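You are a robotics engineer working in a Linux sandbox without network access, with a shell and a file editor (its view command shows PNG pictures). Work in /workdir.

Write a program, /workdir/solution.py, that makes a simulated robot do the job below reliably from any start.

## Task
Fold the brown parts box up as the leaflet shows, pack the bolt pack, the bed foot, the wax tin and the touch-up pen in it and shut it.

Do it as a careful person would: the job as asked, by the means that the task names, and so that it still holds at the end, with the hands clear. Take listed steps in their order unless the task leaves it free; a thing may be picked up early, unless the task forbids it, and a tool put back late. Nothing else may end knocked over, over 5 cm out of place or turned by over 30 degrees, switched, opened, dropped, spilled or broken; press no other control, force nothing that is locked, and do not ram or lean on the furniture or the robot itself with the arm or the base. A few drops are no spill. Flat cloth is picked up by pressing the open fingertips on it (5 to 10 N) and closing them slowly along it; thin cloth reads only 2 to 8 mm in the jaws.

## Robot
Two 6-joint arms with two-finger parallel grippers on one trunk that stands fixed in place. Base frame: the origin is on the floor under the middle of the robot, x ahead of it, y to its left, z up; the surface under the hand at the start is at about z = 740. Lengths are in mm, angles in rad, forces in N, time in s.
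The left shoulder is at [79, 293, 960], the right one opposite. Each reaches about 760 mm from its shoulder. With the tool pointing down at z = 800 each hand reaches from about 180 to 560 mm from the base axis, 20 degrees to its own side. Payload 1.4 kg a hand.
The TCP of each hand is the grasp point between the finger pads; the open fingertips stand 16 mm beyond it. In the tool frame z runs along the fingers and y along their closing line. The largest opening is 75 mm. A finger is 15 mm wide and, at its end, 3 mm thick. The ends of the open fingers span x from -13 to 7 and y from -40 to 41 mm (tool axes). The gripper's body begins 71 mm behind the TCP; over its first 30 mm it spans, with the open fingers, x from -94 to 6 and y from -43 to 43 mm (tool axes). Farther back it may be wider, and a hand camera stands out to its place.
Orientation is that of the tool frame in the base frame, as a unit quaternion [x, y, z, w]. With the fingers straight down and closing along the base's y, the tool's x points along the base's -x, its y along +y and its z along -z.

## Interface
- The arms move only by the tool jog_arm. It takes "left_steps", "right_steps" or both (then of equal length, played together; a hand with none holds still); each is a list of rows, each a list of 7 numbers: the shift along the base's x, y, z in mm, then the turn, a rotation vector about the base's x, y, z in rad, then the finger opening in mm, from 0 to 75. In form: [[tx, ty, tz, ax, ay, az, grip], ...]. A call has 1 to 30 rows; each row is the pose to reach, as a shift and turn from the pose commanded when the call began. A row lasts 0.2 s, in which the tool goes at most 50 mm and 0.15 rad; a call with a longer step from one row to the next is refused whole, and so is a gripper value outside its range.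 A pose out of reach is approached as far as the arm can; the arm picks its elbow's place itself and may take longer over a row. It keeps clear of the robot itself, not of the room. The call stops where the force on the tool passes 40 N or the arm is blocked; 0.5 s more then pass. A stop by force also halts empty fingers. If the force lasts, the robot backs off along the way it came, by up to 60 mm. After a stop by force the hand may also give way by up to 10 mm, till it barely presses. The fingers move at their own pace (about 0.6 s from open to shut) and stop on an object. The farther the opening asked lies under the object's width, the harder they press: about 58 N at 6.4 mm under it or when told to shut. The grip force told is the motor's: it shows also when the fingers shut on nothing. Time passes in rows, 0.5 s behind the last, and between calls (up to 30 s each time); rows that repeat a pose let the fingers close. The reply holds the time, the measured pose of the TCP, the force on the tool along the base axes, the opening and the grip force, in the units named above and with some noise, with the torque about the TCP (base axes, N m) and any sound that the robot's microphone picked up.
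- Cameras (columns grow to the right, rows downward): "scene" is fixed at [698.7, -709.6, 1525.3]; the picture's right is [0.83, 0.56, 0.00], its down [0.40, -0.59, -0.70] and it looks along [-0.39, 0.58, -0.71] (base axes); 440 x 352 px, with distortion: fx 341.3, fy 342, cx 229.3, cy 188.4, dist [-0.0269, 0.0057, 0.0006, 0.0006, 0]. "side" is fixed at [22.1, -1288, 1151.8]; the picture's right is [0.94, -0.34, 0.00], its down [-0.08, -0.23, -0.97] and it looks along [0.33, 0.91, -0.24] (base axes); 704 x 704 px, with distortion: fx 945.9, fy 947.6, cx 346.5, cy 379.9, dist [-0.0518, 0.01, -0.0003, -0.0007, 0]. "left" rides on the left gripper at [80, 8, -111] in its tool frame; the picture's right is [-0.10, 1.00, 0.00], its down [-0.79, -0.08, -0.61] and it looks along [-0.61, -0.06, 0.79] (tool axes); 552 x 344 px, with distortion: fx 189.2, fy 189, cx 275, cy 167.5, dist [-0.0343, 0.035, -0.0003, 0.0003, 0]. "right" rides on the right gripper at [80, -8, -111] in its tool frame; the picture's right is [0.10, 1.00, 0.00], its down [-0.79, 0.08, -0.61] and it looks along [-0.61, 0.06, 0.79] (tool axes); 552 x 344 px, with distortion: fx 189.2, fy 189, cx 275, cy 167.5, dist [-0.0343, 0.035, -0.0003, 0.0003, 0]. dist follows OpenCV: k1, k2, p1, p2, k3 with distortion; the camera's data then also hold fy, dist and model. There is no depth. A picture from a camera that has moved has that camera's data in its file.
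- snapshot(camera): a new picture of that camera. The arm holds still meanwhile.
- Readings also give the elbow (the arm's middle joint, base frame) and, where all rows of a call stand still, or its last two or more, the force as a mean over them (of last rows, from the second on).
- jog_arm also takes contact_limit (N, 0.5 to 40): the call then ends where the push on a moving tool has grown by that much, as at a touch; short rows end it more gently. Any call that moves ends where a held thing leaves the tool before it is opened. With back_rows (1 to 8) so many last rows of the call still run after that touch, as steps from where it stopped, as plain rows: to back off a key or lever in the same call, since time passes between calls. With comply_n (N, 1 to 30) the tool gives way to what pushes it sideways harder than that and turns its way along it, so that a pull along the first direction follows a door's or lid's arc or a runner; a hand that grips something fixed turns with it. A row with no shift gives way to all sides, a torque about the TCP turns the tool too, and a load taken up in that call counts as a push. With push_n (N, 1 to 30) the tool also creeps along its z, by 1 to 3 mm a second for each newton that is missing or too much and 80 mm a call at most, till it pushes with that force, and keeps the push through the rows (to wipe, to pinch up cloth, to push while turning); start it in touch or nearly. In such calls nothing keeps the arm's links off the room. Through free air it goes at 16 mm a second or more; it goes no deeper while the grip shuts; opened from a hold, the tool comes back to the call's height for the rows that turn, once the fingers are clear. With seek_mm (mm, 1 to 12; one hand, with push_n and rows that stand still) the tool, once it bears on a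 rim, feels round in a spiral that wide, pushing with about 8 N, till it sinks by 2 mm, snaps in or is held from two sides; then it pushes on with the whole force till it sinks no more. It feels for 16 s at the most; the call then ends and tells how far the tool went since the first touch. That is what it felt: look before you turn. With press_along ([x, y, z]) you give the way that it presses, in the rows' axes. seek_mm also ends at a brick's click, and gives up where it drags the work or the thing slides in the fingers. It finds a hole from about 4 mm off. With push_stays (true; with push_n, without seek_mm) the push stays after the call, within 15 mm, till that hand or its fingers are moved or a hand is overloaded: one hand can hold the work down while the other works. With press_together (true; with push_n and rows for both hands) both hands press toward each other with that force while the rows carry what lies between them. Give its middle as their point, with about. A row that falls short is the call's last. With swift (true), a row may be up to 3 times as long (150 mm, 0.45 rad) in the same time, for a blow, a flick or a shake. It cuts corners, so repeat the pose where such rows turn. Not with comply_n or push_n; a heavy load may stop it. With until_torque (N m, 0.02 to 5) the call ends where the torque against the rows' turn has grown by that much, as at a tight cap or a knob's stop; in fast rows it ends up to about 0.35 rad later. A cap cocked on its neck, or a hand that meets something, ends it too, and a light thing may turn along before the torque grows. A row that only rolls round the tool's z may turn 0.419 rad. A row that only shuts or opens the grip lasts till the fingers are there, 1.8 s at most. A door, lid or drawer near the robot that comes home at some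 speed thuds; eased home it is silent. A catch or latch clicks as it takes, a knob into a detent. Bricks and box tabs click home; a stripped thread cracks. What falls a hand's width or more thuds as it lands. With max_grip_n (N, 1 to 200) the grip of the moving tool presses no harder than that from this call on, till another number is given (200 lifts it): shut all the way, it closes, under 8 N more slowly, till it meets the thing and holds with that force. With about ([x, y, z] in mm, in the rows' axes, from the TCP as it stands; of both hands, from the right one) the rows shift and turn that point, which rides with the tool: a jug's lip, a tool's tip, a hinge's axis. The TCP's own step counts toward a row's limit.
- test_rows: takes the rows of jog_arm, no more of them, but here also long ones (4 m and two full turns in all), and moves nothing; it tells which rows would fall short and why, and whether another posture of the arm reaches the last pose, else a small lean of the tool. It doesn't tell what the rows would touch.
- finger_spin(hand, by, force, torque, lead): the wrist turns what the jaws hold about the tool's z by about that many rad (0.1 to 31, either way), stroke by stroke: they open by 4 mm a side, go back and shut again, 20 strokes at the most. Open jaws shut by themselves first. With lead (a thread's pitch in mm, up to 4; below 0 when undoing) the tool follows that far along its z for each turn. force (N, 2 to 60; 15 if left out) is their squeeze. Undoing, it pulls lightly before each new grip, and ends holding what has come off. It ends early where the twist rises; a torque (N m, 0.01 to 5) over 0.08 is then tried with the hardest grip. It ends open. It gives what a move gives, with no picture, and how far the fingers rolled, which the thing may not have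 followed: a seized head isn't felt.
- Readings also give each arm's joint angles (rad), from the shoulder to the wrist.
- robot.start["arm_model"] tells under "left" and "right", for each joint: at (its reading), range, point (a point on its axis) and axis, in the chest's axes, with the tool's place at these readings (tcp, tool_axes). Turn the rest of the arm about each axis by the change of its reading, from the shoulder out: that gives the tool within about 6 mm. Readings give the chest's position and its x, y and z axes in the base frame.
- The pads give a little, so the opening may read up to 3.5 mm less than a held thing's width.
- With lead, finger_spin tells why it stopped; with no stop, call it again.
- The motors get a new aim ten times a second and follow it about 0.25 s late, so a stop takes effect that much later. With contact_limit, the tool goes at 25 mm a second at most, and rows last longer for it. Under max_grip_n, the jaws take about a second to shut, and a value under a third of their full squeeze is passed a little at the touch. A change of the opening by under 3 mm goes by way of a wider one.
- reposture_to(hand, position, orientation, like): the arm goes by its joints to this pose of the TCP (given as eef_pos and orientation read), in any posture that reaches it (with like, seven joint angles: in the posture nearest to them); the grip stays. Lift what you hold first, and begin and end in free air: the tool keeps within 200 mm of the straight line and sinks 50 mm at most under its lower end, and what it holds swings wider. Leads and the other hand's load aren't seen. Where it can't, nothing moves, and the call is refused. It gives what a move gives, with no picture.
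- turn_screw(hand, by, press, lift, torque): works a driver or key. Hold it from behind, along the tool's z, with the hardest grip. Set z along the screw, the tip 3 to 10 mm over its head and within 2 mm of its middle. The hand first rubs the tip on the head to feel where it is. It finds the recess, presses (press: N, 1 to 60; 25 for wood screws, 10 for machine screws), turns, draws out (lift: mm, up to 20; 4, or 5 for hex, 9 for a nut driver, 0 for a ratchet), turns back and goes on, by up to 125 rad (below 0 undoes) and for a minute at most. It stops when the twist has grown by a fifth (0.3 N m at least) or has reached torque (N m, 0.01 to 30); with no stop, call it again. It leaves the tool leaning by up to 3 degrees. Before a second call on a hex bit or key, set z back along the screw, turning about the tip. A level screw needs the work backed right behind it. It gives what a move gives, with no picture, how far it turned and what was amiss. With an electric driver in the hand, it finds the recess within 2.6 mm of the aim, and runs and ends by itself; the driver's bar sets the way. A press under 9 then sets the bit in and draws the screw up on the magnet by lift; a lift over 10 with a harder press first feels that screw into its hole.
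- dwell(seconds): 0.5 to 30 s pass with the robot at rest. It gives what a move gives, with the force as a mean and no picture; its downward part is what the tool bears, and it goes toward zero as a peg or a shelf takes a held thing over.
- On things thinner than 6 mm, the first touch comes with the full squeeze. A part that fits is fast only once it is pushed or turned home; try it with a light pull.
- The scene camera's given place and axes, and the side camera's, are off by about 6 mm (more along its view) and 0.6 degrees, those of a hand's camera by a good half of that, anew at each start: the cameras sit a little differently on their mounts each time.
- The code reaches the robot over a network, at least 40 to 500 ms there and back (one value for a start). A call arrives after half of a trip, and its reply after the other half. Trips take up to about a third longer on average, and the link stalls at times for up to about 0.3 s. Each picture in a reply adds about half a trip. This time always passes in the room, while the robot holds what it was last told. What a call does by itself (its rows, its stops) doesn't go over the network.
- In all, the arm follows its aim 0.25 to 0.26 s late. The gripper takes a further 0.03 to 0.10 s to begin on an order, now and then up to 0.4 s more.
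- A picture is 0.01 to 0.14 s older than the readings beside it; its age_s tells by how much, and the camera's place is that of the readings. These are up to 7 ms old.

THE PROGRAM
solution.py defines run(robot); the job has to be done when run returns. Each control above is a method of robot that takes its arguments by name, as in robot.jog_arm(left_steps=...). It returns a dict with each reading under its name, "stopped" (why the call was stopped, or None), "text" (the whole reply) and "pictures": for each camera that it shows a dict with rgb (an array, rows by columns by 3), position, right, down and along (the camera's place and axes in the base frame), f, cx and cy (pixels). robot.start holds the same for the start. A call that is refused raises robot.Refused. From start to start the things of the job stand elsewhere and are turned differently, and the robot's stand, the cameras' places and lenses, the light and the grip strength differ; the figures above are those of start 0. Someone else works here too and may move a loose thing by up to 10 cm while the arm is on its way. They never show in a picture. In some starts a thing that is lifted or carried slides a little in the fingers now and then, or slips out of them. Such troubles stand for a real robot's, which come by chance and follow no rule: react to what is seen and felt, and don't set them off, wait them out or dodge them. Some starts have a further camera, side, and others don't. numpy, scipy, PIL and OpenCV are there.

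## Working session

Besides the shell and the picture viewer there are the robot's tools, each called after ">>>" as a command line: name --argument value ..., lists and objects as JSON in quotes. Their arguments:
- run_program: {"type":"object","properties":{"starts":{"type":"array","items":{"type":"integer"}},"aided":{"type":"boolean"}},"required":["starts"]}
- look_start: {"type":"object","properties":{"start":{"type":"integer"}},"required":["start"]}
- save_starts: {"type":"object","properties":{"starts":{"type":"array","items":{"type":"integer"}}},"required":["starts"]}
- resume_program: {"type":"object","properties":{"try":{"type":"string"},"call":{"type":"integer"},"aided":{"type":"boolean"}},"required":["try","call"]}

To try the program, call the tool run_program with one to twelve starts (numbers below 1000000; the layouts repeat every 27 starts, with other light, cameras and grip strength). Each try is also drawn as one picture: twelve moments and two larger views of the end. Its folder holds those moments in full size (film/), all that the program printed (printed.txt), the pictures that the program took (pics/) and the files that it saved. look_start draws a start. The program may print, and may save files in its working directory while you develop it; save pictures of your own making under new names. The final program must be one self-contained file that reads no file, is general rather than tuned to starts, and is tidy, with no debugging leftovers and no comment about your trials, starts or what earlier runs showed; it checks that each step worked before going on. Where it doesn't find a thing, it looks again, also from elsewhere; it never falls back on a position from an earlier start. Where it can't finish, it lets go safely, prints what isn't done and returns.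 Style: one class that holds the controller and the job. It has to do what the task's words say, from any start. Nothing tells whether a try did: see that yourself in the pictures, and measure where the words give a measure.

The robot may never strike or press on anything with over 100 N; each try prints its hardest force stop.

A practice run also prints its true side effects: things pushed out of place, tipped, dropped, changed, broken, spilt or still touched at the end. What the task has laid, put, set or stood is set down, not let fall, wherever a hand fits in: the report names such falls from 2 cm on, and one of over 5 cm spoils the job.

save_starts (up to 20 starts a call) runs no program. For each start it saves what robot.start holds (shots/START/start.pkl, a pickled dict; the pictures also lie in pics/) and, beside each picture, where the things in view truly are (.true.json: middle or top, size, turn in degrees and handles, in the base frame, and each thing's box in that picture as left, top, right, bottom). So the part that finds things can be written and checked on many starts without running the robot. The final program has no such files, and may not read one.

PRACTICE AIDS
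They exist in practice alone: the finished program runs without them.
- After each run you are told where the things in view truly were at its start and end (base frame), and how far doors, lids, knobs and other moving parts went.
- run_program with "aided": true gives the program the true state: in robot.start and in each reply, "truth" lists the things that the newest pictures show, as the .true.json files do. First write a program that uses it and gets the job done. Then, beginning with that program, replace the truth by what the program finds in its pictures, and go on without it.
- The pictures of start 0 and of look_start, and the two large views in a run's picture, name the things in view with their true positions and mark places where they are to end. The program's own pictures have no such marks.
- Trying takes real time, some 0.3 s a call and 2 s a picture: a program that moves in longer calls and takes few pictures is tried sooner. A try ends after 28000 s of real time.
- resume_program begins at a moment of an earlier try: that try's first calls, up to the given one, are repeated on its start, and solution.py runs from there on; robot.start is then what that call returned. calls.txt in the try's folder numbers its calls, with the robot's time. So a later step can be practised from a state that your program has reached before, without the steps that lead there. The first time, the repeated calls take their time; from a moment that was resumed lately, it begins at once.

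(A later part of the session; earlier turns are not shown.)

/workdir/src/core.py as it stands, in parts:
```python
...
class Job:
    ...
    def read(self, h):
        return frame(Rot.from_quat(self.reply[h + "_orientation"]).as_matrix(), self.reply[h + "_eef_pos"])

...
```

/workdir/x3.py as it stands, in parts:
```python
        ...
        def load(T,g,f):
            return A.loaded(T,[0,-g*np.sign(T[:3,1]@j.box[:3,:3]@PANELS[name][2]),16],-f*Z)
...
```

```bash
cd /workdir; grep -n "def " src/s2_fold.py src/core.py src/base.py; sed -n '/def sharpen/,/def turn_ear/p' src/s2_fold.py; cat util.py
```

```text
src/s2_fold.py:4:    def astride(self, name, style, roll, out=0, up=0, back=0, box=None):
src/s2_fold.py:17:    def loaded(self, h, T, place, force, moment=(0, 0, 0)):
src/s2_fold.py:21:    def crease(self, name, along=0):
src/s2_fold.py:27:    def margin(self, h, T, opening, maps, force, touched=(), other=None):
src/s2_fold.py:44:    def workable(self, *stand):
src/s2_fold.py:47:    def stance(self, h, liked, stands, beside=(), alone=False):
src/s2_fold.py:68:    def styles(self, name, hands=HANDS):
src/s2_fold.py:75:    def ranked(self, name, fits, high, hands=HANDS):
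src/s2_fold.py:86:    def pry(self, name):
src/s2_fold.py:94:        def fits(style, roll):
src/s2_fold.py:100:        def pose(roll, opening, behind, force=0, twist=0, drag=0.15):
src/s2_fold.py:124:    def around(self, name, style, roll, shut=0):
src/s2_fold.py:134:    def can_pinch(self, name, style, roll):
src/s2_fold.py:138:    def pinch(self, name, style, roll):
src/s2_fold.py:153:    def held(self, name, style, roll, box=None):
src/s2_fold.py:157:    def can_hold(self, name, style, roll, box=None, press=1, back=0):
src/s2_fold.py:161:    def tipped(self, name, tilt):
src/s2_fold.py:170:    def plan_hand_over(self, name, handle, options):
src/s2_fold.py:174:        def holders(tilt):
src/s2_fold.py:199:    def hand_over(self, name, options):
src/s2_fold.py:233:    def bend(self, name, goal=152):
src/s2_fold.py:259:    def pin(self, h, spot, lean=(0, -0.5), camera=(-1, 0), press=PRESS, beside=(), make_way=True):
src/s2_fold.py:274:    def unpin(self, h):
src/s2_fold.py:278:    def touching(self, name, R, spot, panel):
src/s2_fold.py:286:    def fingertip(self, h, place, lean=(0.25, -0.3), camera=(-1, 0.6)):
src/s2_fold.py:291:    def slide(self, goal):
src/s2_fold.py:302:        def riding(box, h, R, back):
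src/s2_fold.py:305:        def tips(box, back=0):
src/s2_fold.py:308:        def pressed(a, b, share):
src/s2_fold.py:340:    def turn_ear(self, name, h, goal=138):
src/s2_fold.py:346:        def maps(angle, first=False):
src/s2_fold.py:349:        def fits(grasp, angle, first=False):
src/s2_fold.py:382:    def sharpen(self, name):
src/s2_fold.py:389:        def fits(style, roll):
src/s2_fold.py:394:        def pose(roll, opening, press=0, twist=0, behind=back):
src/s2_fold.py:417:    def front_maps(self, front, curl):
src/s2_fold.py:421:    def lift_front(self, h):
src/s2_fold.py:426:        def pose(front, push=0):
src/s2_fold.py:442:    def crease_top(self, h):
src/s2_fold.py:446:        def pose(front, top, load=0):
src/s2_fold.py:465:    def roll_over(self, h):
src/s2_fold.py:469:        def raising(front, opening=75):
src/s2_fold.py:477:        def rolling(front, curl):
src/core.py:19:    def __init__(self, robot):
src/core.py:38:    def note(self, reply):
src/core.py:42:    def wait(self, seconds):
src/core.py:45:    def read(self, h):
src/core.py:48:    def opening(self, h):
src/core.py:51:    def corrected(self, h, T, sign=1):
src/core.py:55:    def at(self, h):
src/core.py:58:    def maps(self, box=None, **angles):
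src/core.py:62:    def supposing(self, box, **angles):
src/core.py:73:    def look(self, *cameras):
src/core.py:93:    def camera_pose(self, view, flaws, play=0):
src/core.py:97:    def fit(self, views, shift=8, turn=3, lift=0, learn=False, **loose):
src/core.py:111:        def state(x):
src/core.py:115:        def camera(x, i):
src/core.py:157:    def move(self, paths, grip=None, speed=20, spin=0.1, hold=0, squeeze=200):
src/core.py:163:        def leg(start, goal):
src/core.py:194:    def anchor(self, h):
src/core.py:202:    def row(self, h, T, grip):
src/core.py:206:    def fingers(self, h, opening):
src/core.py:210:    def settle(self, h, goal, within=1.5, tries=3):
src/core.py:219:    def enter(self, h, goal, last):
src/core.py:225:    def leaflet_gap(self, balls):
src/core.py:229:    def clearance(self, balls, but=None):
src/core.py:239:    def box_clearance(self, box):
src/core.py:242:    def room(self, h, T, opening, maps, other):
src/core.py:256:    def travel(self, h, goal, opening=None, maps=None):
src/core.py:269:        def poses(stops):
src/core.py:273:        def clear(path):
src/core.py:280:        def ways():
src/base.py:26:def unit(v):
src/base.py:31:def rotv(v):
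src/base.py:36:def rot(axis, degrees):
src/base.py:40:def logr(R):
src/base.py:44:def frame(R=np.eye(3), p=(0, 0, 0)):
src/base.py:50:def inv(T):
src/base.py:54:def apply(T, P):
src/base.py:58:def about(point, axis, degrees):
src/base.py:63:def blend(A, B, s):
src/base.py:67:def wrap(a):
src/base.py:71:def sind(a):
src/base.py:75:def cosd(a):
src/base.py:79:def tool(z, x, at, point=(0, 0, 16)):
src/base.py:87:def tip_at(R, place):
src/base.py:91:def proper(T):
src/base.py:96:def shifted(T, by):
src/base.py:100:def skimming(T):
src/base.py:105:def level(T):
src/base.py:110:def withdrawn(T, by):
src/base.py:114:def twisted(T, twist):
src/base.py:119:def twist_to(A, B):
src/base.py:123:def hand_balls(opening):
src/base.py:142:    def __init__(self, model, chest):
src/base.py:153:    def chain(self, q):
src/base.py:163:    def jacobian(self, q, point):
src/base.py:167:    def solve(self, T):
src/base.py:188:    def within_reach(self, T):
src/base.py:193:    def loaded(self, T, point, force, moment=(0, 0, 0)):
src/base.py:199:    def flaws(self, T):
src/base.py:209:    def balls(self, T, opening):
src/base.py:219:def winding_way(first, last, clear):
src/base.py:223:    def grow(tree, target, steps):
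src/base.py:243:def gap(a, b):
src/base.py:248:def lowest(balls):
src/base.py:253:def other_hand(h):
    def sharpen(self, name):
        """Press a standing panel nearly flat on its parent with one finger, while the other pins the parent."""
        width, start, goal = WIDTH[name], self.angles[name], 151 + 5 * self.attempt
        back = min(width + 12, 68 - width * cosd(start))
        reach = min(width - 11, 0.62 * back)
        top = np.degrees(np.arcsin(reach / back))

        def fits(style, roll):
            T = self.astride(name, style, roll, back / 2, 1.5, back)
            return (self.workable(style[0], T, back, self.maps(), -PRESS * Z, [name])
                    and self.arm[style[0]].solve(withdrawn(T, 70))[1] > 0.06)

        def pose(roll, opening, press=0, twist=0, behind=back):
            T = self.astride(name, style, roll, opening / 2, 1.5, behind)
            return self.loaded(h, T, point - behind * way, -press * Z, twist * axis)
        style, _ = self.ranked(name, lambda style, roll: fits(style, roll) and (roll != 10 or fits(style, 0)), top)[0]
        self.pr('sharpen',name,style,0,round(top))
        h, (point, axis, way) = style[0], self.crease(name, style[3])
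        self.approach(h, withdrawn(pose(0, 75), 65), 75, [pose(top, back, PRESS)])
        self.confirm(h)
        self.move({h: withdrawn(pose(0, 75), 8)}, speed=12)
        self.settle(h, withdrawn(pose(0, 75), 8), 1)
        self.move({h: [shifted(pose(0, 75), -2 * Z), pose(0, 75, PRESS)]}, speed=8)
        steps = [(roll, back * cosd(roll) + 2) for roll in (0, 0.6 * top, top)]
        for angle in np.linspace(90 + top, goal, 5)[1:]:
            x, z = back + reach * cosd(angle), reach * sind(angle)
            steps.append((np.degrees(np.arctan2(z, x)), np.hypot(x, z)))
        for roll, opening in steps:
            self.move({h: pose(roll, opening, PRESS)}, {h: opening})
        self.wait(HOLD)
        self.dbg('sharp',h)
        self.move({h: withdrawn(pose(10, 75, behind=back - 3), 6)}, {h: 75}, speed=12)
        self.move({h: withdrawn(pose(5, 75, behind=back - 3), 65)})
        self.angles[name] = 90

    def front_maps(self, front, curl):
        top = min(0.78 * curl, 100)
        return self.maps(front=front, top=top, inner=curl - top)

    def lift_front(self, h):
        """Lead the front wall up by the inner wall, while the other hand pins the base."""
        style = (h, 1, 0, 0)
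        grasp = inv(self.maps(inner=45)["inner"]) @ self.held("inner", style, -45)

        def pose(front, push=0):
            maps = self.maps(front=front, top=0, inner=max(45 - front, 20))
            return self.arm[h].loaded(maps["inner"] @ grasp, (0, 0, 16), push * maps["front"][:3, 2])
        if self.angles["front"] + self.angles["top"] + self.angles["inner"] < 25:
            self.hand_over("inner", [(style, -45)])
        else:
            self.pinch("inner", style, -45)
        self.pin(other_hand(h), (0, 35), beside=[pose(62, 4)], make_way=False)
        self.move({h: [pose(front, 4) for front in np.linspace(8, 62, 10)]})
        self.dbg('lifted',h)
        self.move({h: [pose(front) for front in np.linspace(55, 30, 5)]})
        self.fingers(h, 30)
        self.move({h: withdrawn(pose(30), 50)})
        self.unpin(other_hand(h))
        self.angles.update(front=28, inner=20)

    def crease_top(self, h):
        """Pinch the inner wall together with the wall's top and bend both over the front wall."""
        axis = self.crease("front")[1]

        def pose(front, top, load=0):
            maps = self.maps(front=front, top=top)
            T = maps["top"] @ tool(Y, -X, (0, -146 - 1.5 * min(self.attempt, 2), 1.5))
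            return self.arm[h].loaded(T, (0, 0, 16), -8 * load * Z, load * CREASE * axis)
        front = self.angles["front"]
        top = max(self.angles["top"] + self.angles["inner"], 45 - front)
        self.approach(h, withdrawn(pose(front, top), 75), 30, [pose(22, 112, 1)])
        self.confirm(h)
        self.enter(h, pose(front, top), 62)
        self.settle(h, pose(front, top))
        self.fingers(h, 0)
        self.dbg('deep',h)
        self.move({h: [pose(22, angle, min((angle - top) / 20, 1)) for angle in np.linspace(top + 10, 112, 12)]})
        self.dbg('curled',h)
        self.move({h: [pose(front, angle) for angle in np.linspace(100, 62, 6)]})
        self.fingers(h, 36)
        self.move({h: withdrawn(pose(front, 62), 75)})
        self.angles["top"] = 42

    def roll_over(self, h):
        """Roll the inner wall over the front ears with one finger and squeeze it home against the other."""
        rest = self.angles["top"] + self.angles["inner"]

        def raising(front, opening=75):
            wall = self.maps(front=front)["front"]
            R = self.box[:3, :3] @ rot(X, 60)
            outer = apply(wall, (0, -137, 0))
            T = tool(-R[:, 2], -R[:, 0], outer + opening / 2 * R[:, 1])
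            push = 5 * np.clip((front - self.angles["front"]) / 35, 0, 1)
            return T, self.loaded(h, T, outer, push * (wall[:3, 2] + 0.2 * wall[:3, 1])), opening

        def rolling(front, curl):
            maps, (foot, axis, way) = self.front_maps(front, curl), self.crease("front")
            inner, outer = apply(maps["inner"], (0, -189, 0)), apply(maps["front"], (0, -137, 0))
            across = unit(inner - outer) if inner[2] > outer[2] else -way
            opening = (inner - outer) @ across
            T = tool(np.cross(axis, across), -self.box[:3, 0], inner - opening / 2 * across)
            roll = 8.5 * np.clip((curl - rest) / 55, 0, 1) * maps["inner"][:3, 2]
            back = (0.65 * CREASE - np.cross(inner - foot, roll) @ axis) / 46 * maps["front"][:3, 2]
            ears = -2 * np.clip((front + curl - 150) / 30, 0, 1) * Z
            return T, self.loaded(h, T, foot, roll + back + ears, 0.65 * CREASE * axis), opening
        self.pin(other_hand(h), (0, 35), press=20, beside=[rolling(88, 180)[1]])
        foot, axis, way = self.crease("front")
        T, _, opening = raising(self.angles["front"] - 12)
        self.travel(h, withdrawn(T, 70), opening)
        self.confirm(h)
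        self.move({h: [T] + [raising(front)[1] for front in np.linspace(self.angles["front"], 55, 5)]}, speed=10)
        trim, sink = 0, 0
        for T, aim, opening in [raising(70), raising(78), raising(78, 54)] + [rolling(*step) for step in (
                (77, 72), (77, 84), (78, 96), (80, 108), (82, 120), (84, 135), (86, 150), (88, 165), (88, 180))]:
            for _ in range(3):
                grip = opening if abs(opening - self.grip[h]) > 3 else self.grip[h]
                self.move({h: shifted(aim, trim * way - sink * Z)}, {h: grip}, speed=10)
                miss = apply(T, (0, 0, 16)) - apply(self.at(h), (0, 0, 16))
                trim, more = np.clip(trim + miss @ way, -25, 25), np.clip(sink - miss[2], 0, 12) - sink
                sink += more
                if max(abs(miss @ way), more) < 2:
                    break
            self.dbg(f'ro want {fmt(apply(inv(self.box)@T,(0,0,16))[1:])} {opening:.0f} trim {trim:.0f},{sink:.0f}',h)
            if miss[2] < -22:
                raise Failed("the inner wall did not go down")
        # Fingers that slip down the walls in a light grip draw the inner wall's tabs into their slots.
        self.move({h: self.loaded(h, shifted(T, 6 * Z), foot, 0 * Z, CREASE * axis)}, {h: 15}, speed=5)
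        self.dbg('rock up',h)
        self.fingers(h, 0)
        pressing = self.loaded(h, shifted(T, -3 * Z), foot, -17 * Z, CREASE * axis)
        for squeeze in takewhile(lambda _: self.clicks < 2, (26, 18, 12, 8)):
            self.move({h: pressing}, speed=4, hold=3, squeeze=squeeze)
            self.dbg(f'rock {squeeze}',h)
        self.move({h: self.at(h)})
        self.fingers(h, 35)
        self.move({h: withdrawn(T, 80)})
        self.unpin(other_hand(h))
        self.angles.update(TRAY)
import numpy as np, cv2, json, pickle
def proj(c,P):
    P=np.asarray(P,float); d=P-np.asarray(c['position'])
    z=d@np.asarray(c['along']); x=d@np.asarray(c['right'])/z; y=d@np.asarray(c['down'])/z
    k1,k2,p1,p2,k3=c.get('dist',[0]*5); r2=x*x+y*y; f=1+k1*r2+k2*r2*r2+k3*r2**3
    xd=x*f+2*p1*x*y+p2*(r2+2*x*x); yd=y*f+p1*(r2+2*y*y)+2*p2*x*y
    u=c['f']*xd+c['cx']; v=c.get('fy',c['f'])*yd+c['cy']
    u=np.where(z>1,u,-1e4)
    return np.stack([u,v],-1)
def truth(i):
    T={}
    for c in ['scene','left','right','side']:
        for t in json.load(open(f'shots/{i}/pics/000_{c}.true.json'))['things']: T[t['name']]=t
    return T
def start(i): return pickle.load(open(f'shots/{i}/start.pkl','rb'))
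def boxframe(T):
    b=T['brown parts box']; c=np.array(b['centre'],float)
    ref={'lid flap':(0,351.7),'lid':(0,239.2),'inner wall':(0,-179.5),'wall top':(0,-151.2),'front wall':(0,-122.1),'back wall':(0,122.3),'left side':(-117.3,0),'right side':(117.3,0),'left lid wing':(-107.2,242.6),'right lid wing':(107.2,242.6),'left front ear':(-117,-122.5),'right front ear':(117,-122.5),'left back ear':(-117,121.7),'right back ear':(117,121.7)}
    A=[(0,0)];B=[c[:2]]
    for n,p in ref.items():
        if 'brown parts box '+n in T: A.append(p);B.append(T['brown parts box '+n]['centre'][:2])
    A=np.array(A,float);B=np.array(B,float);a=A-A.mean(0);bb=B-B.mean(0)
    th=np.arctan2((a[:,0]*bb[:,1]-a[:,1]*bb[:,0]).sum(),(a*bb).sum())
    R=np.array([[np.cos(th),-np.sin(th),0],[np.sin(th),np.cos(th),0],[0,0,1]])
    o=np.r_[B.mean(0)-R[:2,:2]@A.mean(0),740]
    return o,R
import sys,glob
exec(open('/workdir/src/base.py').read())
def loadrun(R):
    if isinstance(R,int): R=glob.glob(f'/workdir/runs/{R:03d}_*')[0]
    d=pickle.load(open(R+'/log.pkl','rb'))
    snaps=[l for l in d['log'] if l['kind']=='snap']
    files=sorted([f for f in glob.glob(R+'/pics/*.png')],key=lambda f:int(f.split('/')[-1].split('_')[0]))[-len(snaps):] if snaps else []
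    for l,f in zip(snaps,files):
        assert f.endswith(l['cam']+'.png'),(f,l['cam'])
        l['pic']['rgb']=cv2.imread(f)[...,::-1].copy(); l['file']=f
    d['snaps']=snaps
    return d
def readpose(r,h): return frame(Rot.from_quat(r[h+'_orientation']).as_matrix(), r[h+'_eef_pos'])
def sheet(ims,cols,name='v/a.png',scale=1):
    H=max(i.shape[0] for i in ims);W=max(i.shape[1] for i in ims)
    ims=[cv2.copyMakeBorder(i,0,H-i.shape[0],0,W-i.shape[1],0) for i in ims]
    ims+= [np.zeros_like(ims[0])]*(-len(ims)%cols)
    o=np.vstack([np.hstack(ims[r:r+cols]) for r in range(0,len(ims),cols)])
    if scale!=1: o=cv2.resize(o,None,fx=scale,fy=scale,interpolation=cv2.INTER_AREA if scale<1 else cv2.INTER_CUBIC)
    cv2.imwrite('/workdir/'+name,o[...,::-1])
def top(c,x=(0,900),y=(-650,650),s=4,z=740):
    Xg,Yg=np.meshgrid(np.arange(x[1],x[0],-s),np.arange(y[1],y[0],-s),indexing='ij')
    uv=proj(c,np.stack([Xg,Yg,0*Xg+z],-1)).astype(np.float32)
    return cv2.remap(c['rgb'],uv[...,0],uv[...,1],cv2.INTER_LINEAR)
exec(''.join(open(f).read() for f in ['/workdir/src/view.py','/workdir/src/box.py','/workdir/src/things.py','/workdir/src/core.py']+sorted(glob.glob('/workdir/src/s?_*.py'))+['/workdir/src/dev.py']))
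ARM={h:Arm(start(7)['arm_model'][h],np.array([0,0,960.])) for h in HANDS}
np.set_printoptions(suppress=True,precision=2,linewidth=200,legacy='1.25')
class _R:
    pr=staticmethod(print)
def job(run,mark):
    j=Dev.__new__(Dev); j.__dict__.update(pickle.load(open(rdir(run)+f'/mark_{mark}.pkl','rb'))); j.arm=ARM; j.robot=_R; return j
def rdir(run): return glob.glob(f'/workdir/runs/{run:03d}_*')[0] if isinstance(run,int) else '/workdir/runs/%03d_start%s'%tuple(map(int,run.split('.')))
def calls(run):
    f=open(rdir(run)+'/log.pkl','rb'); o={}
    while f.peek(1): l=pickle.load(f); o[l['n']]=l
    return o
def obs(f):
    d=pickle.load(open(f,'rb')); j=Dev.__new__(Dev); j.__dict__.update(d['state']); j.arm=ARM; j.robot=_R; V=[]
    for x in d['views']:
        v=View(dict(rgb=cv2.imread(picfiles(f.rsplit('/',1)[0])[x['n']])[...,::-1],right=X,down=Y,along=Z,position=X,f=1,cx=0,cy=0)); v.__dict__.update(x); v.hidden=255*np.unpackbits(x['hidden']).reshape(v.rgb.shape[:2]); V.append(v)
    return j,V,d
def trace(j,run,h,ns):
    C=calls(run)
    for n in ns:
        if C[n]['name']!='jog_arm': continue
        j.reply=C[n]['r']; T=inv(j.box)@j.at(h); b=ARM[h].balls(j.at(h),j.opening(h)); bulk=b[b[:,3]>5]; m=j.maps()
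        g=min((panel_gap(bulk,m[k],k).min(),k) for k in PANELS)
        print(n,len(C[n]['kw'][h+'_steps']),'last',fmt(C[n]['kw'][h+'_steps'][-1][:3]),fmt(np.degrees(C[n]['kw'][h+'_steps'][-1][3:6])),'tip',fmt(apply(T,(0,0,16))),'z',fmt(T[:3,2],2),'x',fmt(T[:3,0],2),'F',fmt(j.reply[h+'_wrist_force']),'gap',f'{g[0]:.0f}',g[1])

import functools,glob
@functools.cache
def picfiles(d):
    ns=[]; f=open(d+'/log.pkl','rb')
    try:
        while 1:
            c=pickle.load(f)
            if c['name']=='snapshot': ns.append(c['n'])
    except EOFError: pass
    P=sorted((int(p.split('/')[-1].split('_')[0]),p) for p in glob.glob(d+'/pics/*.png')); P=[p for n,p in P if n]
    assert len(P)==len(ns),(len(P),len(ns))
    return dict(zip(ns,P))
def view_at(run,n):
    """job (state of the last mark before n) and view of snapshot n"""
    d='runs/%03d_start%d'%tuple(map(int,run.split('.'))); C=calls(run); m=max(k for k in (int(f.split('_')[-1][:-4]) for f in glob.glob(d+'/mark_*')) if k<n)
    j=job(run,m); j.trim={}; j.reply=[C[k]['r'] for k in range(n-40,n) if k in C and C[k]['name']!='snapshot'][-1]; p=picfiles(d)[n]; cam=C[n]['kw']['camera']
    pic=json.load(open(p[:-4]+'.json')); pic['rgb']=cv2.imread(p)[...,::-1]
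    class R:
        truth={}; pr=print
        def snapshot(camera): return dict(pictures={cam:pic})
    R.n=n; j.robot=R
    return j,j.look(cam)[0]
def resurvey(run):
    """redo the survey of a run without marks; writes mark_30"""
    d=rdir(run); C=calls(run); F=picfiles(d); s=int(run.split('.')[1])
    def pic(p): x=json.load(open(p[:-4]+'.json')); x['rgb']=cv2.imread(p)[...,::-1]; return x
    class R:
        n=0; Refused=ValueError; start=dict(start(0),pictures={c:pic(F[n]) for n,c in [(n,C[n]['kw']['camera']) for n in (1,2,3,4) if C[n]['name']=='snapshot']})
        def snapshot(camera):
            R.n=min(n for n in C if n>R.n and C[n]['name']=='snapshot'); assert C[R.n]['kw']['camera']==camera
            return dict(pictures={camera:pic(F[R.n])})
    for h in HANDS:
        n=max(n for n in F if C[n]['kw']['camera']==h); r=[C[k]['r'] for k in range(1,n) if C[k]['name']!='snapshot'][-1]; R.start['pictures'][h]=pic(d+f'/pics/000_{h}.png')
        T=View(R.start['pictures'][h]).pose@inv(View(pic(F[n])).pose)@readpose(r,h); R.start[h+'_eef_pos']=T[:3,3]; R.start[h+'_orientation']=Rot.from_matrix(T[:3,:3]).as_quat()
    class J(Job):
        def look(j,*cams):
            n=min(n for n in C if n>R.n and C[n]['name']=='snapshot'); j.reply=([R.start]+[C[k]['r'] for k in range(1,n) if C[k]['name']!='snapshot'])[-1]; return super().look(*cams)
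        def travel(j,*a): pass
        rest=travel
    j=J(R); j.survey(); j.model=R.start['arm_model']
    pickle.dump({k:v for k,v in j.__dict__.items() if k not in('robot','arm')},open(d+'/mark_30.pkl','wb'))
```

```bash
cd /workdir; cat src/dev.py | cut -c1-260 | head -101; cat t48.py
```

```text
import pickle, glob, time, traceback
np.set_printoptions(suppress=True,precision=1,linewidth=200,legacy='1.25')
NAMES={'front wall':'front','wall top':'top','inner wall':'inner','back wall':'back','lid':'lid','lid flap':'flap'}
for _w,_m in (('left','-'),('right','+')): NAMES.update({_w+' side':'side'+_m,_w+' front ear':'front ear'+_m,_w+' back ear':'back ear'+_m,_w+' lid wing':'wing'+_m})
def ab(n): return n.replace('front ear','fe').replace('back ear','be').replace('side','s').replace('wing','w')
def fmt(v,d=0): return ','.join(f'{round(x,d)+0.:.{d}f}' for x in np.ravel(v))
class Spy:
    def __init__(s,robot):
        s.r=robot; s.start=robot.start; s.Refused=robot.Refused; s.n=0; s.log=open('log.pkl','wb'); s.truth={}; s.age={}; s.f=open('log.txt','w'); s.note(robot.start); s.moved=0; s.bad=0
    def pr(s,*a): print(*a,file=s.f); s.f.flush()
    def note(s,r):
        for t in r.get('truth') or []: s.truth[t['name']]=t; s.age[t['name']]=s.n
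    def __getattr__(s,name):
        def call(**kw):
            r=getattr(s.r,name)(**kw); s.n+=1; s.note(r)
            if name!='snapshot':
                s.moved=s.n
                extra=[l for l in r['text'].split('\n') if not l.startswith(('left_','right_','chest','time_s','left joints','right joints','stops so far'))]
                if extra: s.pr('  !!',s.n,[x.replace('hand out of reach, approached as far as the arm can','OOR')[:130] for x in extra])
            pickle.dump(dict(n=s.n,name=name,kw=kw,r={k:v for k,v in r.items() if k!='pictures'}),s.log); s.log.flush()
            return r
        return call
class Dev(Job):
    def pr(s,*a): s.robot.pr(*a)
    def tparts(s):
        flip=s.box is not None and np.linalg.det(s.box)<0; o={}
        for n,t in s.robot.truth.items():
            if n[16:] in NAMES and s.robot.age[n]>=s.robot.moved:
                k=NAMES[n[16:]]; o[k.translate(str.maketrans('+-','-+')) if flip else k]=t
        return o
    def tang(s): return {k:t['now'] for k,t in s.tparts().items()}
    def tbox(s):
        b=s.robot.truth['brown parts box']; P=s.tparts(); flip=s.box is not None and np.linalg.det(s.box)<0
        a=[(0,0,1.5)];w=[b['centre']]
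        for k,t in P.items():
            if PANELS[k][0]=='base':
                u=np.cross(PANELS[k][2],Z)*(-1 if flip else 1)
                for d in (-60,60): a.append(PANELS[k][1]+d*u); w.append(np.array(t['pivot'])+d*np.array(t['axis']))
        S=np.diag([-1. if flip else 1,1,1])
        if len(a)<3: return frame(rot(Z,b['yaw'])@S,[*b['centre'][:2],740])
        a=np.array(a)@S;w=np.array(w);R=Rot.align_vectors(w-w.mean(0),a-a.mean(0))[0].as_matrix()
        return frame(R@S,w.mean(0)-R@a.mean(0))
    def st(s,tag,h=None,pt=(0,0,16)):
        o=f'{s.robot.n} {tag}'
        if h: o+=f' {h[0]} tip {fmt(apply(inv(s.box)@s.at(h),pt))} g {s.opening(h)}/{s.reply[h+"_grip_force"]:.0f}'
        if s.robot.truth:
            o+=f' | dB {fmt(twist_to(s.box,s.tbox())[[0,1,2,5]])} '+' '.join(f'{ab(k)}={v:.0f}' for k,v in sorted(s.tang().items()) if abs(v-s.shown.get(k,0))>1.4 and not s.shown.update({k:v}))
        s.pr(o)
    shown={}; adrift=set()
    def look(s,*cams):
        V=[]
        for c in cams: V+=super().look(c); V[-1].n=s.robot.n
        return V
    def snap(s,*cams):
        for v in s.look(*cams): s.draw(v,False)
    def draw(s,v,model=True):
        im=v.rgb.astype(np.uint8).copy()
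        if model:
            maps=s.maps(); i,flat,found,n,w=card_edges(v,v.pose,maps,np.full(len(RIM),3.))
            for u,ww in zip(v.project(placed(maps,RIM_PANEL[i],flat)),w): cv2.circle(im,tuple(u.round().astype(int).tolist()),1 if v.camera in HANDS else 0,(0,255,0) if ww>.7 else (0,0,255) if ww>0 else (255,0,0),-1)
        if v.camera not in HANDS and s.box is not None:
            c=v.project(apply(s.box,[0,40,30])); k=np.linalg.norm(v.pose[:3,3]-s.box[:3,3])/v.focal[0]/1.0
            im=cv2.warpAffine(im,np.array([[k,0,276-k*c[0]],[0,k,172-k*c[1]]]),(552,344),flags=cv2.INTER_CUBIC)
        cv2.imwrite(f'ov_{v.n:04d}.jpg',cv2.putText(im,f'{v.n} {v.camera}',(5,20),0,.6,(255,0,0),2)[...,::-1],[1,93])
    def dbg(s,tag,c):
        if VERBOSE is True or any(tag.startswith(v) for v in VERBOSE): s.snap(c); s.st(tag,c if c in HANDS else None)
    def terr(s,name):
        t=s.robot.truth.get(name)
        if not t or name not in s.items: return ''
        T=s.items[name]; return f"err {fmt(np.array(t['centre'][:2])-T[:2,3])},{(np.degrees(np.arctan2(T[1,0],T[0,0]))-t['yaw']+45)%90-45:.0f} z{t['centre'][2]:.0f}"
    def keep(s,kind,views,**kw):
        pickle.dump(dict(state=s.state(),views=[{**{k:x for k,x in v.__dict__.items() if k not in('log','traits','rgb')},'hidden':np.packbits(v.hidden>0)} for v in views],tang=s.tang(),tbox=s.tbox() if s.robot.truth else None,**kw),open(f'{kind}_{s.robot.n:04d
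    def update(s,views,names=(),lift=0):
        s.keep('obs',views,names=names,lift=lift); b0=s.box; t=time.time()
        r=super().update(views,names,lift); T=s.tang()
        o=f'{s.robot.n} obs {r:.2f} box {fmt(s.box[:2,3])},{np.degrees(np.arctan2(s.box[1,0],s.box[0,0])):.0f} mv {fmt(twist_to(b0,s.box)[range(6) if lift else [0,1,5]])}'
        if s.robot.truth: o+=f' err {fmt(twist_to(s.box,s.tbox())[[0,1,2,5]])}'
        s.pr(o,*[f'{ab(k)}={s.angles[k]:.0f}'+(f'({T[k]:.0f})' if k in T else '') for k in PANELS if k in names or abs(T.get(k,s.angles[k])-s.angles[k])>6])
        for v in views: s.draw(v)
        if CHEAT and s.robot.truth: s.cheat(); return 1
        return r
    def state(s): return {k:v for k,v in s.__dict__.items() if k not in('robot','arm')}
    def mark(s,tag=''):
        pickle.dump(s.state(),open(f'mark_{s.robot.moved}.pkl','wb')); tag and s.pr(f'== {tag} #{s.attempt} M{s.robot.moved} t={s.reply["time_s"]:.0f} real={time.time()-T0:.0f} cpu={time.process_time():.0f}')
    def cheat(s):
        s.box=s.tbox(); s.angles.update(s.tang())
T0=time.time(); VERBOSE=(); CHEAT=False; STOP=99
cv2.setNumThreads(1)
def main(j):
    for j.stage in range(getattr(j,'stage',0),min(STOP,len(j.stages()))):
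        j.mark(); list(j.stages().values())[j.stage]()
    j.stage+=1; j.mark('END')
def run(robot):
    spy=Spy(robot)
    if 'RESUME' in globals():
        j=Dev.__new__(Dev); j.__dict__.update(pickle.load(open('/workdir/runs/%03d_start%d'%tuple(map(int,RESUME[0].split('.')))+f'/mark_{RESUME[1]}.pkl','rb'))); j.robot=spy; j.arm={h:Arm(j.model[h],np.array([0,0,960.])) for h in HANDS}; spy.n=spy.moved=RESUM
    else: j=Dev(spy); j.model=robot.start['arm_model']
    try: main(j)
    except (Failed,Unfinished) as e: spy.pr('GAVE UP',repr(e))
    except Exception: spy.pr('\n'.join(l[:150] for l in traceback.format_exc().split('\n') if l.strip(' ~^'))[-600:])
from util import *
import re
ims=[]
for d in sorted(glob.glob('runs/085_start*')+glob.glob('runs/084_start*')):
    L=open(d+'/log.txt').read(); m=re.search(r'== raising the back wall #0 M(\d+)',L)
    if not m: continue
    n0=int(m[1]); f=open(d+'/log.pkl','rb'); row=[]; T={}
    while True:
        try: e=pickle.load(f)
        except EOFError: break
        for t in e['r'].get('truth') or []: T[t['name'][16:]]=t.get('now')
        if n0<=e['n']<n0+36 and e['name']=='snapshot':
            s=' '.join(f"{T[k]:.0f}" for k in ('right back ear','left back ear','back wall','lid'))
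            if not row or row[-1]!=s: row.append(s)
    print(d[5:],' | '.join(row))
```

```bash
cd /workdir; cat > t49.py <<'E'
import glob,re,pickle,sys
K=['right side','left side','right back ear','left back ear','right lid wing','left lid wing','back wall','lid','lid flap','front wall']
print(K)
for d in sorted(sum((glob.glob(f'runs/{r}') for r in sys.argv[2:]),[])):
    L=open(d+'/log.txt').read(); ns=[int(m) for m in re.findall(r'^(\d+) (?:%s)'%sys.argv[1],L,re.M)][:2]
    m=re.search(r'^(\d+) half (.)',L,re.M)
    if not m: continue
    f=open(d+'/log.pkl','rb'); T={}; o=[]
    while True:
        try: e=pickle.load(f)
        except EOFError: break
        for t in e['r'].get('truth') or []: T[t['name'][16:]]=t.get('now')
        if e['n'] in ns or (sys.argv[1]=='half' and e['n'] in(ns[0]-20,ns[0]+7)): o.append(' '.join(f"{T[k]:.1f}" for k in K))
    print(d[5:].replace('_start','.'),m[2],' | '.join(o[:3]))
E
python3 t49.py half '087_*' '085_*'
```

```text
['right side', 'left side', 'right back ear', 'left back ear', 'right lid wing', 'left lid wing', 'back wall', 'lid', 'lid flap', 'front wall']
085.143 r 88.8 88.9 84.6 89.6 88.0 91.9 38.5 0.5 86.4 89.6 | 88.8 88.9 84.6 90.1 88.0 91.9 90.5 34.1 86.4 89.9 | 88.8 88.9 90.0 90.0 88.0 91.9 90.5 74.0 86.4 89.6
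085.144 r 88.7 88.8 85.8 89.4 87.3 84.9 38.6 -0.5 85.1 89.6 | 88.7 88.8 85.8 89.4 87.3 84.9 90.5 34.2 85.1 89.8 | 88.7 88.8 90.0 90.0 87.3 87.3 90.5 73.0 85.1 89.6
085.145 r 88.9 88.8 84.7 89.8 87.2 90.7 38.3 -0.6 88.2 89.5 | 88.9 88.8 84.7 89.8 87.2 90.7 90.5 32.3 88.2 90.0 | 88.9 88.8 90.0 90.0 87.3 90.7 90.5 72.4 88.1 89.5
085.146 r 88.9 89.4 84.9 89.6 87.1 91.0 38.9 5.2 85.6 89.5 | 88.9 89.4 84.9 90.0 87.1 91.0 90.5 35.4 85.6 89.9 | 88.9 89.4 90.0 90.0 87.4 91.0 90.5 74.7 85.6 89.5
085.149 r 89.3 89.8 85.3 89.4 87.8 85.3 38.4 -0.6 85.8 89.5 | 89.3 89.8 85.3 89.4 87.8 85.3 90.5 33.9 85.8 89.9 | 89.3 89.8 90.0 90.0 87.8 87.9 90.5 73.0 85.8 89.5
085.151 r 90.1 88.8 88.7 89.8 87.9 90.7 38.4 -0.7 85.2 89.5 | 90.1 88.9 88.7 89.8 87.9 90.7 90.5 32.7 85.2 90.0 | 90.1 88.9 90.0 90.0 88.1 90.6 90.5 70.7 85.2 89.5
085.153 r 88.9 89.3 84.5 89.5 87.7 92.5 37.0 -1.1 86.6 89.5 | 88.9 89.3 84.5 90.0 87.7 92.5 90.5 33.5 86.6 90.0 | 88.9 89.3 90.0 90.0 87.7 92.5 90.5 72.3 86.6 89.5
085.156 r 89.3 89.2 85.3 89.5 87.7 88.9 38.6 -1.1 85.4 89.5 | 89.3 89.2 85.3 90.0 87.7 88.8 90.5 34.1 85.4 90.0 | 89.3 89.1 90.0 90.0 87.7 88.8 90.5 71.9 85.4 89.5
085.158 r 88.8 88.9 84.8 89.7 87.2 90.6 39.5 17.0 85.9 89.5 | 88.8 88.9 84.8 89.6 87.2 90.5 88.4 36.8 85.9 89.8 | 88.8 88.9 90.0 90.0 87.3 90.5 90.5 72.9 85.9 89.5
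085.159 r 88.8 89.2 84.2 90.0 87.8 85.4 36.5 -1.3 85.8 89.6 | 88.8 89.2 84.2 90.0 87.8 85.4 90.5 33.4 85.8 90.1 | 88.8 89.1 90.0 90.0 87.8 87.5 90.5 72.4 85.8 89.6
085.160 r 88.7 89.3 84.4 89.5 89.8 91.2 38.3 -0.6 88.0 89.5 | 88.7 89.3 84.4 90.0 89.8 91.2 90.5 35.1 88.0 89.7 | 88.7 89.2 90.0 90.0 89.8 91.2 90.5 73.8 88.0 89.5
085.161 l 88.8 88.8 89.2 84.5 85.0 87.2 37.3 7.7 85.2 89.5 | 88.8 88.8 89.2 84.5 85.0 87.2 90.5 33.9 85.2 89.6 | 88.8 88.8 90.0 90.0 87.3 87.3 90.5 72.8 85.2 89.5
087.235 r 90.7 88.8 90.2 89.7 88.4 84.8 38.3 -0.6 84.9 89.6 | 90.7 88.8 90.2 89.7 88.4 84.7 90.5 35.9 84.9 90.0 | 90.7 88.8 90.2 90.1 88.7 86.2 90.5 49.9 84.9 89.6
087.236 r 90.1 89.3 90.2 89.3 87.2 88.3 38.4 -0.8 86.1 89.5 | 90.1 89.3 90.2 90.1 87.2 88.3 90.5 33.5 86.1 89.6 | 90.1 89.3 90.2 90.1 87.8 88.3 90.5 48.5 86.1 89.5
087.238 r 90.4 89.8 90.2 89.8 87.3 86.1 38.5 -0.7 85.4 89.5 | 90.4 89.8 90.2 89.8 87.3 86.1 90.5 34.2 85.4 89.6 | 90.4 89.8 90.2 90.0 88.1 87.2 90.5 47.7 85.3 89.5
087.243 r 89.7 88.9 90.0 89.4 87.5 79.0 38.9 -0.8 85.8 89.5 | 89.7 88.8 90.0 89.4 87.5 79.0 90.5 33.7 85.8 90.1 | 89.7 88.7 90.0 90.1 87.5 78.5 90.5 40.7 85.8 89.5
087.247 r 90.7 89.1 90.5 89.3 87.3 87.4 39.0 -1.1 85.4 89.5 | 90.7 89.1 90.5 90.1 87.3 87.4 90.5 36.6 85.4 89.9 | 90.7 89.1 90.5 90.1 88.7 87.4 90.5 50.2 85.4 89.5
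087.248 r 90.6 89.1 91.3 89.6 87.2 79.2 38.3 -0.8 88.5 89.5 | 90.6 89.0 91.3 89.6 87.1 79.2 90.5 33.0 88.4 89.9 | 90.6 89.0 91.3 90.1 87.1 79.0 90.5 40.5 88.4 89.5
087.250 r 90.1 88.8 90.7 89.7 87.3 86.7 38.5 -0.8 88.0 89.5 | 90.1 88.8 90.7 90.1 87.3 86.7 90.5 34.6 88.0 89.6 | 90.1 88.8 90.7 90.1 87.8 86.7 90.5 48.1 88.0 89.5
087.256 r 91.0 88.8 90.0 89.4 87.7 87.9 38.6 -0.6 86.2 89.5 | 91.0 88.8 90.0 89.4 87.7 87.9 90.5 33.7 86.2 89.8 | 91.0 88.8 90.0 90.1 87.5 87.9 90.5 39.9 86.2 89.5
087.258 r 90.0 90.0 90.0 89.1 87.3 85.0 38.4 -1.0 85.3 89.5 | 90.0 90.0 90.0 89.1 87.3 85.0 90.5 32.9 85.3 89.9 | 90.0 90.0 90.0 90.0 87.4 87.4 90.5 46.8 85.3 89.5
087.260 r 91.0 88.8 90.0 89.4 87.9 78.8 39.2 -0.3 87.5 89.6 | 91.0 88.8 90.0 89.4 87.9 78.8 90.5 32.5 87.5 89.9 | 91.0 88.8 90.0 90.1 88.2 78.5 90.5 40.6 87.5 89.6
```

```bash
cd /workdir; sed -n '/def turn_ear/,/def sharpen/p' src/s2_fold.py; cat > t50.py <<'E'
import glob,re,pickle,sys
K=['right side','right back ear','left side','left back ear']
print(K)
for d in sorted(sum((glob.glob(f'runs/{r}') for r in sys.argv[1:]),[])):
    L=open(d+'/log.txt').read(); ms=[int(m) for m in re.findall(r'== turning the ears in #0 M(\d+)',L)]
    e1=int(re.search(r'== (?:sliding|raising the front).* M(\d+)',L[L.index(f'M{ms[-1]} '):])[1])
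    e2=int(re.search(r'== folding the wing.* M(\d+)',L)[1])
    e3=int(re.search(r'== raising the back.* M(\d+)',L)[1])
    f=open(d+'/log.pkl','rb'); T={}; o=[]
    while True:
        try: e=pickle.load(f)
        except EOFError: break
        for t in e['r'].get('truth') or []: T[t['name'][16:]]=t.get('now')
        s=' '.join(f"{T.get(k,0):.0f}" for k in K)
        if ms[-1]<=e['n']<=e1+4 and e['name']=='snapshot' and (not o or o[-1]!=s): o.append(s)
        if e['n'] in (e2+4,e3+4): o.append('L '+' '.join(f"{T.get(k,0):.1f}" for k in K))
    print(d[5:].replace('_start','.'),' | '.join(o))
E
python3 t50.py '087_*' '085_*'
```

```text
    def turn_ear(self, name, h, goal=138):
        """Pinch an ear from above and turn it in, while the other hand pins the box."""
        side, point, way, _ = PANELS[name]
        up, o, start = PANELS[side][2], other_hand(h), self.angles[name]
        other = [self.arm[o].balls(T, self.opening(o)) for T in (self.at(o), self.aim[o])]

        def maps(angle, first=False):
            return self.maps(**{side: max(self.angles[side], 78) if first else 88, name: angle})

        def fits(grasp, angle, first=False):
            m = maps(angle, first)
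            return all(self.workable(h, withdrawn(m[name] @ grasp, by), 30 * first, m, -Z, [name], other)
                       for by in ((0, 40) if first else (0,)))
        options = []
        for camera, lean in product((1, -1), (0, -10, -20, -30, 10)):
            grasp = tool(way * sind(lean) - up * cosd(lean), camera * way, point + 28 * way)
            lo = next((a for a in start + np.arange(0, 26, 5) if fits(grasp, a, True)), None)
            if lo is not None:
                hi = max(takewhile(lambda a: fits(grasp, a), np.linspace(lo, goal, 17)), default=lo)
                options.append((hi - lo / 2 - abs(lean) / 10, camera, lean, lo, hi, grasp))
        if not options:
            raise Cramped(f"the {h} hand cannot reach the {name}")
        *_, lo, hi, grasp = max(options)
        self.pr('ear',name,max(options)[1:5])
        T = maps(lo, True)[name] @ grasp
        self.travel(h, withdrawn(T, 50), 40 + lo - start)
        self.confirm(h)
        self.enter(h, T, 34)
        self.settle(h, T)
        if self.fingers(h, 0) < 1:
            raise Failed(f"the fingers missed the {name}")
        axis = self.crease(name)[1]
        path = [self.arm[h].loaded(maps(a)[name] @ grasp, (0, 0, 0), -np.interp(a, (50, 90), (2, 9)) * Z, EAR * axis)
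                for a in np.linspace(lo + 8, hi, 20)]
        self.move({h: path}, spin=0.145)
        self.wait(HOLD)
        self.dbg('turned',h)
        self.move({h: [maps(a)[name] @ grasp for a in np.linspace(hi, SET * hi, 10)]}, spin=0.145)
        self.fingers(h, 24)
        self.move({h: withdrawn(maps(SET * hi)[name] @ grasp, 50)})
        self.angles[name] = SET * hi

    def sharpen(self, name):
['right side', 'right back ear', 'left side', 'left back ear']Traceback (most recent call last):
  File "/workdir/t50.py", line 6, in <module>
    e1=int(re.search(r'== (?:sliding|raising the front).* M(\d+)',L[L.index(f'M{ms[-1]} '):])[1])
                                                                                ~~^^^^
IndexError: list index out of range
```

```bash
cd /workdir; grep "^==" runs/087_start235/log.txt | cut -c1-60 | head -30; sed -n '/== turning the ears/,/== raising the front/p' runs/087_start256/log.txt | grep -v "^con\|^stance"| cut -c1-170
```

```text
== putting the wax tin aside #0 M26 t=60 real=128 cpu=10
== putting the touch-up pen aside #0 M55 t=108 real=213 cpu=
== sliding the box #0 M83 t=142 real=290 cpu=25
== lifting the front ear+ #0 M100 t=167 real=342 cpu=25
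== lifting the front ear+ #1 M116 t=191 real=382 cpu=27
== folding the side+ #0 M130 t=213 real=424 cpu=28
== sliding the box #0 M163 t=286 real=552 cpu=32
== lifting the front ear- #0 M181 t=312 real=589 cpu=33
== lifting the front ear- #1 M196 t=332 real=622 cpu=34
== lifting the front ear- #2 M211 t=353 real=659 cpu=36
== folding the side- #0 M226 t=373 real=695 cpu=37
== sliding the box #0 M257 t=441 real=801 cpu=41
== turning the ears in #0 M274 t=464 real=842 cpu=42
== turning the ears in #0 M319 t=565 real=1040 cpu=45
== raising the front wall #0 M381 t=705 real=1323 cpu=50
== creasing the front wall's top #0 M417 t=763 real=1427 cpu
== locking the inner wall #0 M433 t=788 real=1474 cpu=59
== sliding the box #0 M481 t=855 real=1594 cpu=64
== sliding the box #1 M501 t=889 real=1646 cpu=64
== folding the wing+ #0 M516 t=904 real=1676 cpu=65
== folding the wing- #0 M546 t=968 real=1793 cpu=68
== folding the flap #0 M577 t=1033 real=1909 cpu=71
== sliding the box #0 M613 t=1099 real=2024 cpu=74
== raising the back wall #0 M630 t=1123 real=2074 cpu=75
== packing the bolt pack #0 M659 t=1181 real=2181 cpu=78
== packing the bed foot #0 M699 t=1254 real=2316 cpu=102
== packing the wax tin #0 M736 t=1296 real=2386 cpu=104
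== packing the touch-up pen #0 M774 t=1344 real=2459 cpu=106
== shutting the lid #0 M814 t=1386 real=2531 cpu=111
== END #0 M871 t=1509 real=2732 cpu=119
== turning the ears in #0 M308 t=459 real=804 cpu=39
321 obs 0.85 box 402,-17,3 mv 0,-1,0 err 7,1,0,0
ear front ear+ (1, -10, -10.729271727406836, 138.0)
335 turned r tip 71,-68,24 g 2.0/51 | dB 6,1,0,0 fe+=136 s+=88
342 obs 0.86 box 401,-17,3 mv 0,0,0 err 7,2,0,0
ear front ear- (-1, -10, -3.521374140881428, 138.0)
353 turned r tip -74,-70,26 g 2.1/51 | dB 8,2,0,0 fe+=81 fe-=137 s-=88
361 obs 0.89 box 402,-18,3 mv 1,0,0 err 7,2,0,0 fe+=87(81) fe-=82(82)
== turning the ears in #0 M357 t=558 real=990 cpu=43
372 obs 0.83 box 402,-17,3 mv -1,0,0 err 8,2,-1,0
ear back ear+ (1, -10, 1.2139642614485329, 150.07587276634052)
384 turned l tip 65,74,26 g 3.2/52 | dB 1,-4,-1,4 be+=136 be-=-11 fe-=82 s+=83
391 obs 0.87 box 397,-22,7 mv -4,-5,4 err 5,1,0,0
ear back ear+ (1, -20, 82.47957984368075, 155.15497374023005)
402 turned l tip 80,68,26 g 1.9/51 | dB 5,1,-1,0 be+=152 s+=87
409 obs 0.89 box 397,-22,7 mv 0,0,0 err 6,1,-1,0
ear back ear- (-1, -20, 12.530449233648596, 150.0)
418 turned l tip -78,66,29 g 2.0/51 | dB 6,2,-1,0 be+=91 be-=150 s+=85 s-=89
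426 obs 0.91 box 397,-23,7 mv 0,-1,0 err 6,3,0,0 be+=93(91) be-=92(89)
== sliding the box #0 M422 t=691 real=1249 cpu=48
444 obs 0.91 box 400,-11,1 mv 5,4,1 err 6,2,0,0
== raising the front wall #0 M440 t=719 real=1291 cpu=49
```

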